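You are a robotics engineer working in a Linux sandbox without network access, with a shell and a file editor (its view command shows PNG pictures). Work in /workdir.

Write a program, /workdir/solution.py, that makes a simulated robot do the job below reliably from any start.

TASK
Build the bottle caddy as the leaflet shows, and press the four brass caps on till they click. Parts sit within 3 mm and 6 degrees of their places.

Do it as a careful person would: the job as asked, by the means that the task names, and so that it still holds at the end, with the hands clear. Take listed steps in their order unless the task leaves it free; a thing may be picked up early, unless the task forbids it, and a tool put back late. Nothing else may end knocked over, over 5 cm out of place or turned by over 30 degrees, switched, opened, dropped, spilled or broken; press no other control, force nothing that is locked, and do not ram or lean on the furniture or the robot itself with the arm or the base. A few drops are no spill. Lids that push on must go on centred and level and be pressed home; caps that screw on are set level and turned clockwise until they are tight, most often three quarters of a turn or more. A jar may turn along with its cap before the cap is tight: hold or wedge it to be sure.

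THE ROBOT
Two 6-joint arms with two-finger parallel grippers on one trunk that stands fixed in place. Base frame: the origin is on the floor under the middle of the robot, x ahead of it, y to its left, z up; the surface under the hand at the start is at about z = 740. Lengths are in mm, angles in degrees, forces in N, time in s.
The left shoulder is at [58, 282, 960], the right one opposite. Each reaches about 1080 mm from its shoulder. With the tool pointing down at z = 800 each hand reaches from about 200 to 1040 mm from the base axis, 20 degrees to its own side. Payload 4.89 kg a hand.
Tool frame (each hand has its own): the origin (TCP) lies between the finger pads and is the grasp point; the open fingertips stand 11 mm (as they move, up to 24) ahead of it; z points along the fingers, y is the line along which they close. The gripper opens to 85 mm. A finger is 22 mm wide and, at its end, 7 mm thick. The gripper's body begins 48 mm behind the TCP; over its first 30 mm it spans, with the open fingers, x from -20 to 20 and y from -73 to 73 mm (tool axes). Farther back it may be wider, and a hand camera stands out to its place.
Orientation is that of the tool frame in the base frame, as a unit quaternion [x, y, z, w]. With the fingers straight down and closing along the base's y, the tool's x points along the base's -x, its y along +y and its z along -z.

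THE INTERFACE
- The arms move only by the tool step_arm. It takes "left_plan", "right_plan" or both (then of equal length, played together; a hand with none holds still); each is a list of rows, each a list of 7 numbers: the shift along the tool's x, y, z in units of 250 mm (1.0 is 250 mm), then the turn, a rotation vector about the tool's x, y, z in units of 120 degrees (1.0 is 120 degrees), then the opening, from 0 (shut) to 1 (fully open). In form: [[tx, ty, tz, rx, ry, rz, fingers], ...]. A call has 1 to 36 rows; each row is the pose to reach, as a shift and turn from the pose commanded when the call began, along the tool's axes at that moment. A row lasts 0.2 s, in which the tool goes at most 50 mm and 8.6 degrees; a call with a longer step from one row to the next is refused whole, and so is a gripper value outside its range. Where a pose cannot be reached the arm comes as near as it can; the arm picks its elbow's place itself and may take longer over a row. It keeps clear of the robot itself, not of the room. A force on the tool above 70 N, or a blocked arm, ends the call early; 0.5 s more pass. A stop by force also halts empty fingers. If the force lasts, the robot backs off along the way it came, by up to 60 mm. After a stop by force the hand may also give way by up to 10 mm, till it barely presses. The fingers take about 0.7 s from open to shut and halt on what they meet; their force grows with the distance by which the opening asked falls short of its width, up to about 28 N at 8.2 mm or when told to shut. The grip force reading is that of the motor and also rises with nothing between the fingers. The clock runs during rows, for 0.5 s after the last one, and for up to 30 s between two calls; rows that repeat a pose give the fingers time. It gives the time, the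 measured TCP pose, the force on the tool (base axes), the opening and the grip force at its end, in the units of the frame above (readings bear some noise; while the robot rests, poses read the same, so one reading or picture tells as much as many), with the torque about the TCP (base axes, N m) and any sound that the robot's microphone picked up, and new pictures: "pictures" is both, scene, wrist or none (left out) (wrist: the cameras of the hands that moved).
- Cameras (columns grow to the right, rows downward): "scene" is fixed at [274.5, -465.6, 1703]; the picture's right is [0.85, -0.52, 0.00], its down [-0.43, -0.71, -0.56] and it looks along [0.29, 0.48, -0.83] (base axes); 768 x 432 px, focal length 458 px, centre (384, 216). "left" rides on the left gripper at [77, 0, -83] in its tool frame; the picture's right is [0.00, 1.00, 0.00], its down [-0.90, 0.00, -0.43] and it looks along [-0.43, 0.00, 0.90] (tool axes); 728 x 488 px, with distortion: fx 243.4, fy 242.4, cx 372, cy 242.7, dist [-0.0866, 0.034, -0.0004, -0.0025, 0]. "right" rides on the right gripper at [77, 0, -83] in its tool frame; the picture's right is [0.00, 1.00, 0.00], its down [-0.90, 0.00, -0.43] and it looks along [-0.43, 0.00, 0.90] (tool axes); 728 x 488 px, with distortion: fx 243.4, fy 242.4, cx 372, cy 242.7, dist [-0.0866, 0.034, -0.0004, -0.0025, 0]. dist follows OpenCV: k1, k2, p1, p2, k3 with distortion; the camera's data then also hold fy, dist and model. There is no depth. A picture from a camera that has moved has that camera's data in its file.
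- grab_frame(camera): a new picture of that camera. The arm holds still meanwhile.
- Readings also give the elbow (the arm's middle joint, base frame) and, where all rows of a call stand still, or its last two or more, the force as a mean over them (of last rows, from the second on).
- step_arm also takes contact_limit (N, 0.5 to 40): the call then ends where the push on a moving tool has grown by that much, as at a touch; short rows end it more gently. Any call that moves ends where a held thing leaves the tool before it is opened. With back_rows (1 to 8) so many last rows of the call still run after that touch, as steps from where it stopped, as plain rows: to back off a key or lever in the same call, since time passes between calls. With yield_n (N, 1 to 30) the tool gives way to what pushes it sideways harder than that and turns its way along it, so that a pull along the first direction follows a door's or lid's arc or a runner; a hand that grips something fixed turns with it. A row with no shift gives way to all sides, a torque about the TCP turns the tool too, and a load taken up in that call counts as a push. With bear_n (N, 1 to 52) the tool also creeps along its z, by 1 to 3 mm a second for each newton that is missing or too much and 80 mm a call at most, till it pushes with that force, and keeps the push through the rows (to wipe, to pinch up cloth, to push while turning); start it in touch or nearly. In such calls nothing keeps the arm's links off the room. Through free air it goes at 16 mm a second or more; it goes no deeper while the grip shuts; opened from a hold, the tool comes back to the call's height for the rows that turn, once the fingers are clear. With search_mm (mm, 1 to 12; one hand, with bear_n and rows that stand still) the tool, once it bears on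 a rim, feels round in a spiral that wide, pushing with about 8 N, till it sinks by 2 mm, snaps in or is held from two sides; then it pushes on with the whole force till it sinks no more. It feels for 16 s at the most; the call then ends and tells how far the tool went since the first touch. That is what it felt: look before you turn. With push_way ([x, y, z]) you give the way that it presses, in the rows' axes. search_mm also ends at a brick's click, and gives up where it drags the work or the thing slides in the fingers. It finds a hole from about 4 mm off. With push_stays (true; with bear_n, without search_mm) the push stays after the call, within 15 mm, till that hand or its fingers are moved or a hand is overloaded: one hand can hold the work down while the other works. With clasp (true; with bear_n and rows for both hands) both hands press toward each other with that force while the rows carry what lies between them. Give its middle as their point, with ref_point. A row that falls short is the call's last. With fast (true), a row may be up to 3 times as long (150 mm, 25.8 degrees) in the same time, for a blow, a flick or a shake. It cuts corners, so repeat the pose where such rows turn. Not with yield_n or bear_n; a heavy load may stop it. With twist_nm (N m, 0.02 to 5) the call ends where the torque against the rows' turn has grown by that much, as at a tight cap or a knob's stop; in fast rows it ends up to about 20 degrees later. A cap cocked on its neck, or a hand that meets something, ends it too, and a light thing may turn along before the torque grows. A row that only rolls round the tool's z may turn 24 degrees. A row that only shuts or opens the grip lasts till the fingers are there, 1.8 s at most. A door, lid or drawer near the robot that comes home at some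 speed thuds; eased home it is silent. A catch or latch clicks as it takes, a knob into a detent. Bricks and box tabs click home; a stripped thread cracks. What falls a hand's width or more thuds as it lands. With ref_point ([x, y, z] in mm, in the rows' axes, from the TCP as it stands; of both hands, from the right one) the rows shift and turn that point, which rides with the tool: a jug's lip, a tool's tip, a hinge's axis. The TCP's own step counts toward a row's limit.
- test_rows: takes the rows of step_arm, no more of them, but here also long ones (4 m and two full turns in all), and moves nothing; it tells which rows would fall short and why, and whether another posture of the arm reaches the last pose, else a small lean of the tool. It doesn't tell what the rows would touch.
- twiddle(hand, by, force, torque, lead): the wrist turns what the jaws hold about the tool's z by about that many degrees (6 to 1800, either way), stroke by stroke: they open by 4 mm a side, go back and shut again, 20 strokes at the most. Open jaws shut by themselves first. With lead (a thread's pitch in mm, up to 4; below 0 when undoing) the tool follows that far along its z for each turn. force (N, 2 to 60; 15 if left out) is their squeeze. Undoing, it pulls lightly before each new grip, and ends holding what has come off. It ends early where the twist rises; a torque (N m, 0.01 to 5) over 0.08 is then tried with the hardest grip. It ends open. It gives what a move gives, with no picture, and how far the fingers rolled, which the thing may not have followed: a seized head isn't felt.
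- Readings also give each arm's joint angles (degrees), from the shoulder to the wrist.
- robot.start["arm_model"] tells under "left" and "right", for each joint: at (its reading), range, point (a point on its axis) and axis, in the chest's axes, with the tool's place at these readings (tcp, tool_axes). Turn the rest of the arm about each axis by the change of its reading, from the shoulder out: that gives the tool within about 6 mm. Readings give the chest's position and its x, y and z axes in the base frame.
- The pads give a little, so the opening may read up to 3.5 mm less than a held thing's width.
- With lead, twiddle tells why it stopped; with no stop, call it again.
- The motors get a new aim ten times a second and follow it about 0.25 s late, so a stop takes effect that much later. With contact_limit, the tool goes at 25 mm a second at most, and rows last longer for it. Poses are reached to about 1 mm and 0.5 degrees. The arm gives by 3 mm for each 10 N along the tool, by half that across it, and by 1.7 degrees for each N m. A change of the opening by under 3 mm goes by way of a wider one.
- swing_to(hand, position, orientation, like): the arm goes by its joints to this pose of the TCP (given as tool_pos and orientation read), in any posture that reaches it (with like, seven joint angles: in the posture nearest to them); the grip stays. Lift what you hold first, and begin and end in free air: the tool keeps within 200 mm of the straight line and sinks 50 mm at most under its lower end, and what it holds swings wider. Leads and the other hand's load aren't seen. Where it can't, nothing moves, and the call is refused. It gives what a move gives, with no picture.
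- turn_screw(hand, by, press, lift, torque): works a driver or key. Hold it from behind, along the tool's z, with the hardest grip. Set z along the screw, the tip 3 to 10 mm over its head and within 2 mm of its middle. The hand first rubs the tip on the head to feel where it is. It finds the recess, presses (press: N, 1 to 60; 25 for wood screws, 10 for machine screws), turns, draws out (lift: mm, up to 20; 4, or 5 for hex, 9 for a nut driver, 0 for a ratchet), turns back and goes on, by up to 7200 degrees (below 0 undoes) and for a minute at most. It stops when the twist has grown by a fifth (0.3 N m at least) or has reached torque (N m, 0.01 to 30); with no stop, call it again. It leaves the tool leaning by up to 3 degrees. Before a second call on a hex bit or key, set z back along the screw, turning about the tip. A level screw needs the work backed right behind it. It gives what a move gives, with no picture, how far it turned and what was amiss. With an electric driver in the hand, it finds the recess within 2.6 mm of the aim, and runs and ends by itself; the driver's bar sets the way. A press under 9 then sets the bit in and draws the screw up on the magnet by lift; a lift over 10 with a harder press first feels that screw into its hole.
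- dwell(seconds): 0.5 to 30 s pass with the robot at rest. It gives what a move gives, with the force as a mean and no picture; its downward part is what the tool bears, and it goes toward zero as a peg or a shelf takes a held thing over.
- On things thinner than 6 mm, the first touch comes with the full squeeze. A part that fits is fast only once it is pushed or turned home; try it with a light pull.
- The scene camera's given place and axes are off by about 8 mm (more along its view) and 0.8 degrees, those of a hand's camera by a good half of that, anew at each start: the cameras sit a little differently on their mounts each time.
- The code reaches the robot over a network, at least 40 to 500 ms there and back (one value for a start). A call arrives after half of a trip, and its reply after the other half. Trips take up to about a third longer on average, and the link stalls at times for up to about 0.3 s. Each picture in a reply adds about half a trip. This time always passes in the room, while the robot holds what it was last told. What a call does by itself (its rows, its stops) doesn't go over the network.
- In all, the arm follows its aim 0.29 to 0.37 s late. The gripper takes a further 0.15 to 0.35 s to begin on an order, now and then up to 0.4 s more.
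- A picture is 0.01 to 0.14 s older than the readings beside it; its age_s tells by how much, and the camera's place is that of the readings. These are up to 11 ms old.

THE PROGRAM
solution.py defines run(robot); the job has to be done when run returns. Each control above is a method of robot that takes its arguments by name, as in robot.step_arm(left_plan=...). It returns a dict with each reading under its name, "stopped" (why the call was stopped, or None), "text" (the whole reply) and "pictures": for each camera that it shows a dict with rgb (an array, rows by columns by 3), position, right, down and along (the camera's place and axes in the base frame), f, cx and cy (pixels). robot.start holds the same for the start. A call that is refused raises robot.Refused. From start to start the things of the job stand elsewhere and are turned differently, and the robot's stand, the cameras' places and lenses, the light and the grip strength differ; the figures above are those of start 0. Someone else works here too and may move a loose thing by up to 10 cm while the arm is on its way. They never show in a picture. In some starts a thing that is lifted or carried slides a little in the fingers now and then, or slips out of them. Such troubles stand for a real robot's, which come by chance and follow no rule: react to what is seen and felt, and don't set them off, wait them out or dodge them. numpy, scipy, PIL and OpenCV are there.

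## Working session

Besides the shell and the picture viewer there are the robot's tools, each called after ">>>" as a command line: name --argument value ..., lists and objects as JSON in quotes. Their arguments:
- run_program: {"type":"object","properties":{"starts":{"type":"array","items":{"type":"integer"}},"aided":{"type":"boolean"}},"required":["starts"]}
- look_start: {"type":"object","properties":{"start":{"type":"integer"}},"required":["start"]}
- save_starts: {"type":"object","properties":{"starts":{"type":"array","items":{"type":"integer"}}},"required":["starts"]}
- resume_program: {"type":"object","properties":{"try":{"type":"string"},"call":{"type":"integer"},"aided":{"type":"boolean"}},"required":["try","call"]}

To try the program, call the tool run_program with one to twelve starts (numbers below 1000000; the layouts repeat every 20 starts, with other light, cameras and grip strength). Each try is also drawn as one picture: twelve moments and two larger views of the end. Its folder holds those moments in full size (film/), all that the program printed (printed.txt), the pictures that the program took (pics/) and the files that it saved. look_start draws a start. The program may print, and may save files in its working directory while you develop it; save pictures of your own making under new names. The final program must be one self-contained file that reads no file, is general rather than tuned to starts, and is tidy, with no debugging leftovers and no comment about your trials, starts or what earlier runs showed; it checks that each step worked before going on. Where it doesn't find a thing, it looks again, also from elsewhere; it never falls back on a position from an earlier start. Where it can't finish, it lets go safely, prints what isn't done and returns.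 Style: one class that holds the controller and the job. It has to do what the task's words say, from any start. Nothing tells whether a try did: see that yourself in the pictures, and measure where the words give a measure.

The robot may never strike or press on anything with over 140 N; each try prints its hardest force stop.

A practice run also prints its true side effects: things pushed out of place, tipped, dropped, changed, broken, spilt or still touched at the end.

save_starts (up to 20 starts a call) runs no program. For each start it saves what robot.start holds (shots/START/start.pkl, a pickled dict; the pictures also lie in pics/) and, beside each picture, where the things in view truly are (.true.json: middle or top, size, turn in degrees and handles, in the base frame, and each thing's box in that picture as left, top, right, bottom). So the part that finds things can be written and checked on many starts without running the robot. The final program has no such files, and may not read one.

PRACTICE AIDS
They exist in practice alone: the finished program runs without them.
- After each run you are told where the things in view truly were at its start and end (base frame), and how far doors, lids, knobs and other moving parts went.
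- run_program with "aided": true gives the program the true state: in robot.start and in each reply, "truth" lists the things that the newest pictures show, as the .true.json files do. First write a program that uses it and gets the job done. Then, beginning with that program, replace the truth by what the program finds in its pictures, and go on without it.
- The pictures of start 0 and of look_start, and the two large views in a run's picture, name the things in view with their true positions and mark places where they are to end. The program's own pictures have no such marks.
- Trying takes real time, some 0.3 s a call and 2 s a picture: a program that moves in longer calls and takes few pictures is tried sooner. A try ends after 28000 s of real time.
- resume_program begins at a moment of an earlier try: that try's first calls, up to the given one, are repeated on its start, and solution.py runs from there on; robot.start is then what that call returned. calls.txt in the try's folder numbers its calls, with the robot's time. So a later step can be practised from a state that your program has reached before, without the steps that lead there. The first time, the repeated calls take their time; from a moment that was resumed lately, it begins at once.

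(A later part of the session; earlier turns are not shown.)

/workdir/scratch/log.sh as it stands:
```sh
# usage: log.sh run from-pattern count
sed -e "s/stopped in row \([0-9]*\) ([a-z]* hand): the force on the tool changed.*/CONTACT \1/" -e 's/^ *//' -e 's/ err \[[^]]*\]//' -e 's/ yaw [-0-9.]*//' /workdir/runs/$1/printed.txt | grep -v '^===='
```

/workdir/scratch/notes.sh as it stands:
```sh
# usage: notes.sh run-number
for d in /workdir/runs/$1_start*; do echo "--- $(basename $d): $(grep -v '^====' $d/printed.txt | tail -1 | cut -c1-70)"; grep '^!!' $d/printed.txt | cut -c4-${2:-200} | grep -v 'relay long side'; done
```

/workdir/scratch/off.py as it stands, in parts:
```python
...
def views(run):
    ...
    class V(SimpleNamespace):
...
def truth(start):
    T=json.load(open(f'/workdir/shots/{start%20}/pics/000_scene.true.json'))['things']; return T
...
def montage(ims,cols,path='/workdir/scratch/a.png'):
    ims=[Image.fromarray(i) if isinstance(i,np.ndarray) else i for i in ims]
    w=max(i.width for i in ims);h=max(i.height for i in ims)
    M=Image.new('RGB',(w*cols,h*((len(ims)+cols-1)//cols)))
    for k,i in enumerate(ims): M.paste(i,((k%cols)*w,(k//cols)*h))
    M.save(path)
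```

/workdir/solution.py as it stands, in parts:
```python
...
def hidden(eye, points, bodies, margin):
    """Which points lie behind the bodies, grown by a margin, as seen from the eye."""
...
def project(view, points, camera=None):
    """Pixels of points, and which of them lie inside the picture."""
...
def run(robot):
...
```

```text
start 75: the program ran to its end; ended at 471 s after 315 calls; force stops 0; side effects: bc cap1 on the floor; picture: runs/011_start75/film.png
truly, at the start (base frame, mm): caddy base middle [492.0, 61.0, 750.0], turned 47.0 degrees; corner post middle [420.0, -150.0, 811.0], turned 90.0 degrees; corner post middle [480.0, -150.0, 811.0], turned 90.0 degrees; corner post middle [540.0, -150.0, 811.0], turned 90.0 degrees; corner post middle [600.0, -150.0, 811.0], turned 90.0 degrees; slotted divider middle [510.0, 245.0, 789.0], turned 0.0 degrees; short side middle [510.0, 319.0, 794.0], turned 0.0 degrees; long side middle [510.0, 393.0, 794.0], turned 0.0 degrees; slotted divider middle [510.0, 282.0, 789.0], turned 0.0 degrees; short side middle [510.0, 356.0, 794.0], turned 0.0 degrees; long side middle [510.0, 430.0, 794.0], turned 0.0 degrees; handle board middle [510.0, 467.0, 850.0], turned 0.0 degrees; long rail middle [538.0, -317.0, 748.0], turned -3.0 degrees; short rail middle [521.0, -216.0, 748.0], turned -1.0 degrees; long rail middle [685.0, -432.0, 748.0], turned -161.0 degrees; short rail middle [525.0, -270.0, 748.0], turned 0.0 degrees
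truly, at the end (base frame, mm): caddy base middle [492.0, 61.0, 750.0], turned 47.0 degrees; corner post middle [574.0, -93.0, 758.0], turned 53.0 degrees; corner post middle [601.0, -151.0, 811.0], turned 90.0 degrees; slotted divider middle [471.0, 38.0, 791.0], turned -43.0 degrees; short side middle [709.0, 170.0, 800.0], turned -174.0 degrees; long side middle [510.0, 393.0, 794.0], turned 0.0 degrees; slotted divider middle [518.0, 89.0, 792.0], turned -43.0 degrees; short side middle [510.0, 356.0, 794.0], turned 0.0 degrees; long side middle [510.0, 430.0, 794.0], turned 0.0 degrees; handle board middle [510.0, 467.0, 850.0], turned 0.0 degrees; long rail middle [538.0, -317.0, 748.0], turned -3.0 degrees; short rail middle [521.0, -216.0, 748.0], turned -1.0 degrees; long rail middle [657.0, -294.0, 761.0], turned -155.0 degrees; short rail middle [525.0, -270.0, 748.0], turned 0.0 degrees; post cap middle [-615.0, 691.0, 10.0], turned -6.0 degrees; post cap middle [398.0, -374.0, 749.0], turned 117.0 degrees
==================================================================================================================================================================================================================================================================================================================================================================================================================================================================================================================================================================================================================================================================================================================================================================================================================================================================================================================================================================================================================================================================================================================================================================================================================================================================================================================================================================================================================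=================================================================================================================================================================================================================================================================================================================================================================================================================================================================================================================================================================================================================================================================================================================================================================================================================================================================================================================================================================================================================================================================================================================================================================================

start 78: the program ran to its end; ended at 205 s after 178 calls; force stops 0; side effects: none; picture: runs/011_start78/film.png
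truly, at the start (base frame, mm): caddy base middle [571.0, 40.0, 750.0], turned 18.0 degrees; corner post middle [420.0, -150.0, 811.0], turned 90.0 degrees; corner post middle [480.0, -150.0, 811.0], turned 90.0 degrees; corner post middle [540.0, -150.0, 811.0], turned 90.0 degrees; corner post middle [600.0, -150.0, 811.0], turned 90.0 degrees; slotted divider middle [510.0, 245.0, 789.0], turned 0.0 degrees; short side middle [510.0, 319.0, 794.0], turned 0.0 degrees; long side middle [510.0, 393.0, 794.0], turned 0.0 degrees; slotted divider middle [510.0, 282.0, 789.0], turned 0.0 degrees; short side middle [510.0, 356.0, 794.0], turned 0.0 degrees; long side middle [510.0, 430.0, 794.0], turned 0.0 degrees; handle board middle [510.0, 467.0, 850.0], turned 0.0 degrees; long rail middle [509.0, -314.0, 748.0], turned -2.0 degrees; short rail middle [326.0, -178.0, 748.0], turned -81.0 degrees; long rail middle [614.0, -380.0, 748.0], turned 5.0 degrees; short rail middle [544.0, -267.0, 748.0], turned 0.0 degrees
truly, at the end (base frame, mm): caddy base middle [571.0, 40.0, 750.0], turned 18.0 degrees; corner post middle [420.0, -150.0, 811.0], turned 90.0 degrees; corner post middle [480.0, -150.0, 811.0], turned 90.0 degrees; corner post middle [540.0, -150.0, 811.0], turned 90.0 degrees; corner post middle [600.0, -150.0, 811.0], turned 90.0 degrees; slotted divider middle [602.0, 47.0, 799.0], turned -73.0 degrees; short side middle [510.0, 319.0, 794.0], turned 0.0 degrees; long side middle [510.0, 393.0, 794.0], turned 0.0 degrees; slotted divider middle [510.0, 282.0, 789.0], turned 0.0 degrees; short side middle [510.0, 356.0, 794.0], turned 0.0 degrees; long side middle [510.0, 430.0, 794.0], turned 0.0 degrees; handle board middle [510.0, 467.0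, 850.0], turned 0.0 degrees; long rail middle [509.0, -314.0, 748.0], turned -2.0 degrees; short rail middle [326.0, -178.0, 748.0], turned -81.0 degrees; long rail middle [614.0, -380.0, 748.0], turned 5.0 degrees; short rail middle [544.0, -267.0, 748.0], turned 0.0 degrees
==========================================================================================================================================================================================================================================================================================================================================================================================================================================================================================================================================================================================================================================================================================================================================================================================================================================================================================================================================================================================================================================================================================================================================================================================================================================================================================================================================================================================================================================================================================================================================================================================================================================================================================================================================================================================================================================================================================================================================================================================================================================================================================================================================================================================================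=========================================================================================================================================================================================================================================================================================================================================================================================
```

```bash
cd /workdir && sh scratch/notes.sh 011 150 | grep -v "slid\|heard" | sed -e 's/ drop / /' -e 's/\.0\([],]\)/\1/g' | cut -c1-130 | awk '!s[substr($0,index($0," "))]++' | head -150
```

```text
--- 011_start60: !! 703.3 truth [787, 73, 820] 117.0 120 [709, 930]
108.0 divider relay cap early
288.9 post not reached [-6.2 3.1 -0.1] [0.1 0.0 0.1]
480.9 post not reached [0.3 -0.5 91.8] [0.2 0.1 0.1]
533.0 DROPPED cap 19 row 8 of 13 from [499 -364 774] to [561 -59 970] views from 68
597.8 DROPPED long rail 16 row 2 of 28 from [650 -383 774] to [570 244 974] views from 78
641.2 truth [652, -384, 748] -150.0 0 [740, 756]
665.7 DROPPED handle 10 row 16 of 24 from [610 518 785] to [631 30 1089] views from 88
703.3 truth [787, 73, 820] 117.0 120 [709, 930]
--- 011_start61: !! 637.1 truth [560, -64, 790] -85.0 50 [759, 821]
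470.7 DROPPED cap 21 row 2 of 24 from [774 -246 775] to [501 121 972] views from 64
531.4 DROPPED long rail 15 row 7 of 13 from [710 -458 774] to [619 -178 974] views from 74
574.9 truth [642, -208, 768] -3.0 0 [760, 776]
599.3 DROPPED long side 8 row 15 of 25 from [609 343 784] to [624 -179 998] views from 84
637.1 truth [560, -64, 790] -85.0 50 [759, 821]
--- 011_start62: !! 588.8 truth [527, 239, 783] -5.0 18 [740, 826]
431.2 DROPPED cap 22 row 1 of 9 from [365 -100 775] to [452 -79 971] views from 63
492.3 DROPPED long rail 16 row 0 of 23 from [691 -345 774] to [664 66 969] views from 73
533.6 truth [691, -345, 748] 179.0 0 [740, 756]
553.0 DROPPED short side 6 row 3 of 9 from [559 368 786] to [536 279 994] views from 83
588.8 truth [527, 239, 783] -5.0 18 [740, 826]
--- 011_start63: !! 606.9 truth [390, 14, 743] -109.0 90 [740, 746]
317.4 carry not reached [-0.5 -6.8 0.2] [0.1 0.1 0.1]
336.5 DROPPED cap 21 row 1 of 12 from [383 -89 777] to [602 -192 968] views from 40
343.0 not reached [-2.4 -0.6 5.8] [0.2 -0.2 -0.1]
413.7 DROPPED long rail 15 row 3 of 20 from [583 -386 772] to [700 -105 967] views from 50
462.6 truth [580, -384, 748] 3.0 0 [740, 756]
487.9 DROPPED post 13 row 10 of 17 from [590 -198 793] to [698 88 922] views from 60
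536.9 truth [718, 185, 752] -40.0 90 [740, 764]
564.5 DROPPED short side 6 row 8 of 21 from [561 267 784] to [472 -116 997] views from 70
606.9 truth [390, 14, 743] -109.0 90 [740, 746]
--- 011_start64: !! 440.5 truth [459, 260, 767] 18.0 67 [739, 796]
226.2 DROPPED cap 20 row 3 of 16 from [327 27 775] to [616 321 971] views from 27
294.6 carry failed short rail the fingers did not get hold of it
323.6 DROPPED post 14 row 4 of 13 from [551 -101 796] to [504 48 919] views from 39
369.3 truth [554, 6, 752] 116.0 90 [740, 764]
397.6 DROPPED divider 4 row 1 of 18 from [461 296 783] to [551 150 894] views from 49
440.5 truth [459, 260, 767] 18.0 67 [739, 796]
--- 011_start65: 
332.0 DROPPED cap 20 row 5 of 11 from [435 25 775] to [511 206 972] views from 48
388.6 DROPPED long rail 16 row 19 of 26 from [596 -317 774] to [461 -8 970] views from 58
429.4 truth [459, 21, 748] -58.0 0 [740, 756]
Traceback (most recent call last):
--- 011_start66: !! 503.0 truth [224, 14, 782] -180.0 124 [698, 867]
268.7 DROPPED cap 19 row 4 of 24 from [368 -461 775] to [652 -109 970] views from 38
334.0 DROPPED long rail 16 row 1 of 12 from [578 -403 775] to [537 -164 970] views from 48
377.6 truth [576, -389, 748] 8.0 180 [740, 756]
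397.4 DROPPED post 14 row 5 of 10 from [600 -200 794] to [597 18 918] views from 58
440.9 truth [597, 18, 824] 117.0 0 [760, 889]
465.7 DROPPED short side 6 row 13 of 22 from [510 269 784] to [318 -100 994] views from 68
503.0 truth [224, 14, 782] -180.0 124 [698, 867]
--- 011_start67: !! 595.8 carry failed handle it is not where it was
475.1 DROPPED cap 19 row 1 of 12 from [439 -83 775] to [456 159 972] views from 64
540.9 DROPPED long rail 15 row 15 of 25 from [619 -402 773] to [461 -34 973] views from 74
585.3 truth [485, -100, 760] 81.0 12 [740, 779]
595.8 carry failed handle it is not where it was
--- 011_start69: !! 403.9 truth [557, 213, 801] 0.0 31 [766, 836]
175.2 DROPPED cap 20 row 9 of 20 from [415 -294 775] to [681 -192 971] views from 28
239.4 DROPPED short rail 18 row 2 of 25 from [615 -309 773] to [569 180 963] views from 38
282.6 truth [611, -311, 748] 2.0 0 [740, 756]
307.2 DROPPED post 12 row 3 of 15 from [530 -199 795] to [592 -124 919] views from 48
344.0 truth [399, -199, 761] 90.0 104 [734, 788]
344.0 truth [486, -152, 752] -100.0 90 [740, 764]
365.8 DROPPED divider 4 row 1 of 15 from [560 197 784] to [601 -37 893] views from 58
403.9 truth [557, 213, 801] 0.0 31 [766, 836]
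--- 011_start72: !! 410.9 truth [605, 298, 770] -4.0 99 [760, 780]
175.7 DROPPED cap 20 row 14 of 22 from [537 -156 777] to [378 174 971] views from 26
240.0 DROPPED short rail 17 row 0 of 26 from [672 -396 773] to [724 148 964] views from 36
284.1 truth [681, -377, 748] 139.0 180 [740, 756]
306.9 DROPPED post 12 row 18 of 22 from [579 -49 795] to [450 216 917] views from 46
350.6 truth [471, 172, 824] -129.0 0 [760, 889]
374.0 DROPPED divider 4 row 0 of 16 from [610 345 785] to [592 206 892] views from 56
410.9 truth [605, 298, 770] -4.0 99 [760, 780]
--- 011_start75: !! 470.9 truth [709, 170, 800] -174.0 90 [740, 859]
241.5 DROPPED cap 21 row 18 of 25 from [671 -225 774] to [460 246 970] views from 39
305.7 DROPPED long rail 16 row 1 of 15 from [685 -432 774] to [592 -52 972] views from 49
348.7 truth [657, -294, 761] -155.0 10 [740, 782]
374.9 DROPPED post 13 row 8 of 15 from [541 -150 794] to [518 -28 919] views from 59
412.2 truth [574, -93, 758] 53.0 83 [738, 778]
433.5 DROPPED short side 6 row 3 of 10 from [510 319 785] to [620 196 996] views from 69
470.9 truth [709, 170, 800] -174.0 90 [740, 859]
--- 011_start78: !! end 'drop' 
165.0 divider TROUBLE it slipped out of the fingers
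165.0 DROPPED divider last at [600.8 50.2 830.4]
167.6 stopped stopped in row 1 (left hand): the held thing left the tool; the commanded pose is now the measured one [601.5 50.7 8
186.1 truth [602, 47, 799] -73.0 0 [760, 837]
186.1 truth [510, 282, 789] 0.0 0 [750, 827]
end 'drop' 
```

```bash
cd /workdir && grep -A12 Traceback runs/011_start65/printed.txt | cut -c1-200 | tail -12; sh scratch/log.sh 011_start78 | awk '/== INSTALL divider/{n++} n>=1' | head -32 | cut -c1-140 | grep -v "^view"; cat > scratch/drops.py <<'E'
from off import *
import solution as S, os
def drops(prefix='011'):
    out=[]
    for r in sorted(glob.glob(f'/workdir/runs/{prefix}_*')):
        name=os.path.basename(r); V=views(name); cur=None
        for l in open(r+'/printed.txt'):
            m=re.match(r'!! \S+ drop DROPPED (.*?) (\d+) row.*from \[(.*?)\] to \[(.*?)\] views from (\d+)',l)
            if m:
                k=int(m[5]); vs=[]
                while k<len(V) and V[k].tag=='drop': vs.append(V[k]); k+=1
                cur=SimpleNamespace(run=name,kind=m[1],number=int(m[2]),start=np.array(m[3].split(),float),end=np.array(m[4].split(),float),views=vs,truth=[]); out.append(cur)
            m=re.match(r'!! \S+ drop truth (\[.*?\]) (\S+) (\S+)',l)
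            if m and cur: cur.truth.append((np.array(eval(m[1])),float(m[2]),float(m[3])))
    return out
if __name__=='__main__':
    kinds=sys.argv[1].split(',')
    ims=[]
    for d in drops():
        if not any(k in d.kind for k in kinds): continue
        c=d.truth[-1][0] if d.truth else np.r_[(d.start+d.end)[:2]/2,760]
        def merit(v):
            p,ok=S.project(v,c[None]); return ok[0]*(not S.hidden(v.camera[:3,3],c[None],v.hands,25)[0])/(300+np.linalg.norm(p[0]-(364,200)))
        v=max(d.views,key=merit); p=S.project(v,c[None])[0][0]; p=np.clip(p,(150,110),(578,378))
        im=Image.fromarray(v.rgb).crop((int(p[0]-150),int(p[1]-110),int(p[0]+150),int(p[1]+110))).resize((390,286),Image.BICUBIC)
        ImageDraw.Draw(im).text((3,3),f'{d.run[-2:]} {d.kind}',fill=(255,255,0)); ims.append(im)
    montage(ims,4)
E
cd scratch; python3 drops.py side,divider,handle,post
```

```text
  File "solution.py", line 1560, in run
    try: c.build(); c.finish()
         ~~~~~~~^^
  File "solution.py", line 1613, in build
    try: self.drop(kind,rng)
         ~~~~~~~~~^^^^^^^^^^
  File "solution.py", line 1594, in drop
    self.read(self.robot.step_arm(**{hand+'_plan':rows},pictures='none')); self.aim[hand]=self.tool[hand]; self.opening[hand]=60
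              ~~~~~~~~~~~~~~~~~~~^^^^^^^^^^^^^^^^^^^^^^^^^^^^^^^^^^^^^^^
           ~~~~~~~~~~~~^^
== INSTALL divider [-38 0 -6] t 105.1
l 150.3 18 [509.6 245.0 935.7] d [0.1 -0.5 -0.2] F [-0.1 0.3 0.0] T [-0.03 -0.02 0.01] w 85.1    
l 152.2 2 [509.6 244.9 935.7] d [0.1 -0.6 -0.2] F [-0.1 -0.2 -0.1] T [-0.01 0.00 0.05] w 19.7    
measure divider 4 d [-0.0 0.2 -0.1 -0.0 -0.0 0.0] n 135 sup 0.95 [0.98 0.98 0.75 1.00]  
l 153.8 3 [510.5 245.0 880.3] d [1.0 -0.3 -0.5] F [0.3 -0.9 0.0] T [-0.02 0.00 0.03] w 19.7    
measure divider 4 d [-0.1 0.0 -0.3 -0.0 -0.0 0.0] n 252 sup 0.82 [0.97 0.96 0.62 0.99]  
l 155.2 2 [509.5 244.6 854.4] d [-0.1 -0.7 -1.2] F [0.1 -0.6 -1.1] T [-0.02 0.00 -0.06] w 19.7    
l 157.8 2 [509.1 245.3 812.1] d [-0.5 -0.0 -0.5] F [0.1 0.6 0.0] T [0.00 0.00 0.01] w 19.7    5
l 159.5 2 [509.1 245.3 812.1] d [-0.5 -0.0 -0.5] F [-0.1 -0.1 0.1] T [0.00 0.00 0.00] w 5.7    
l 161.0 4 [509.0 245.7 847.6] d [-0.6 0.4 -0.0] F [0.1 -0.3 -1.2] T [-0.03 0.01 0.04] w 5.7    
!! 165.0 divider TROUBLE it slipped out of the fingers
!! 165.0 drop DROPPED divider last at [600.8 50.2 830.4]
!! 167.6 drop stopped stopped in row 1 (left hand): the held thing left the tool; the commanded pose is now the measured one [601.5 50.7 892
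l 168.4 3 [601.5 50.7 892.3] d [1.0 0.1 -60.6] F [0.7 0.3 0.0] T [-0.02 0.04 0.04] w 0.0  stopped in row 1 (left hand): the held thing left 
r 169.7 3 [418.1 -518.6 1111.7] d [-1.9 1.4 1.7] F [0.0 -0.6 -0.9] T [-0.02 0.00 -0.02] w 85.4    
r 171.1 3 [420.3 -518.9 1051.3] d [0.3 1.1 1.3] F [0.2 0.1 -0.4] T [-0.02 -0.01 0.00] w 85.4    
l 174.4 13 [630.5 -70.8 1020.9] d [-0.3 -1.0 0.9] F [0.1 0.2 -0.5] T [-0.04 0.03 0.01] w 0.0    
l 176.5 6 [738.2 70.9 1019.6] d [-2.5 0.2 -0.4] F [0.3 -0.6 -0.3] T [0.02 0.00 -0.03] w 0.0    
l 178.4 5 [629.1 169.4 1022.3] d [-1.7 -0.8 2.3] F [0.5 0.3 -0.1] T [0.00 -0.01 0.02] w 0.0    
l 183.4 20 [641.8 165.7 1012.5] d [-1.0 -0.0 0.7] F [0.5 0.9 -0.2] T [0.01 0.04 0.02] w 0.0    
l 186.1 9 [521.2 145.4 1013.2] d [-0.5 1.0 1.4] F [-0.3 -0.1 0.7] T [0.05 0.00 0.00] w 0.0    
!! 186.1 drop truth [602.0, 47.0, 799.0] -73.0 0 [760.0, 837.0]
!! 186.1 drop truth [510.0, 282.0, 789.0] 0.0 0 [750.0, 827.0]
l 189.2 11 [419.0 520.8 1050.0] d [-1.0 0.8 0.0] F [-0.1 0.5 0.4] T [0.04 -0.03 -0.01] w 0.0    
r 192.8 14 [628.7 -66.2 1017.2] d [-2.1 3.6 -2.8] F [0.7 0.3 -0.1] T [0.00 0.02 0.03] w 85.4    
```

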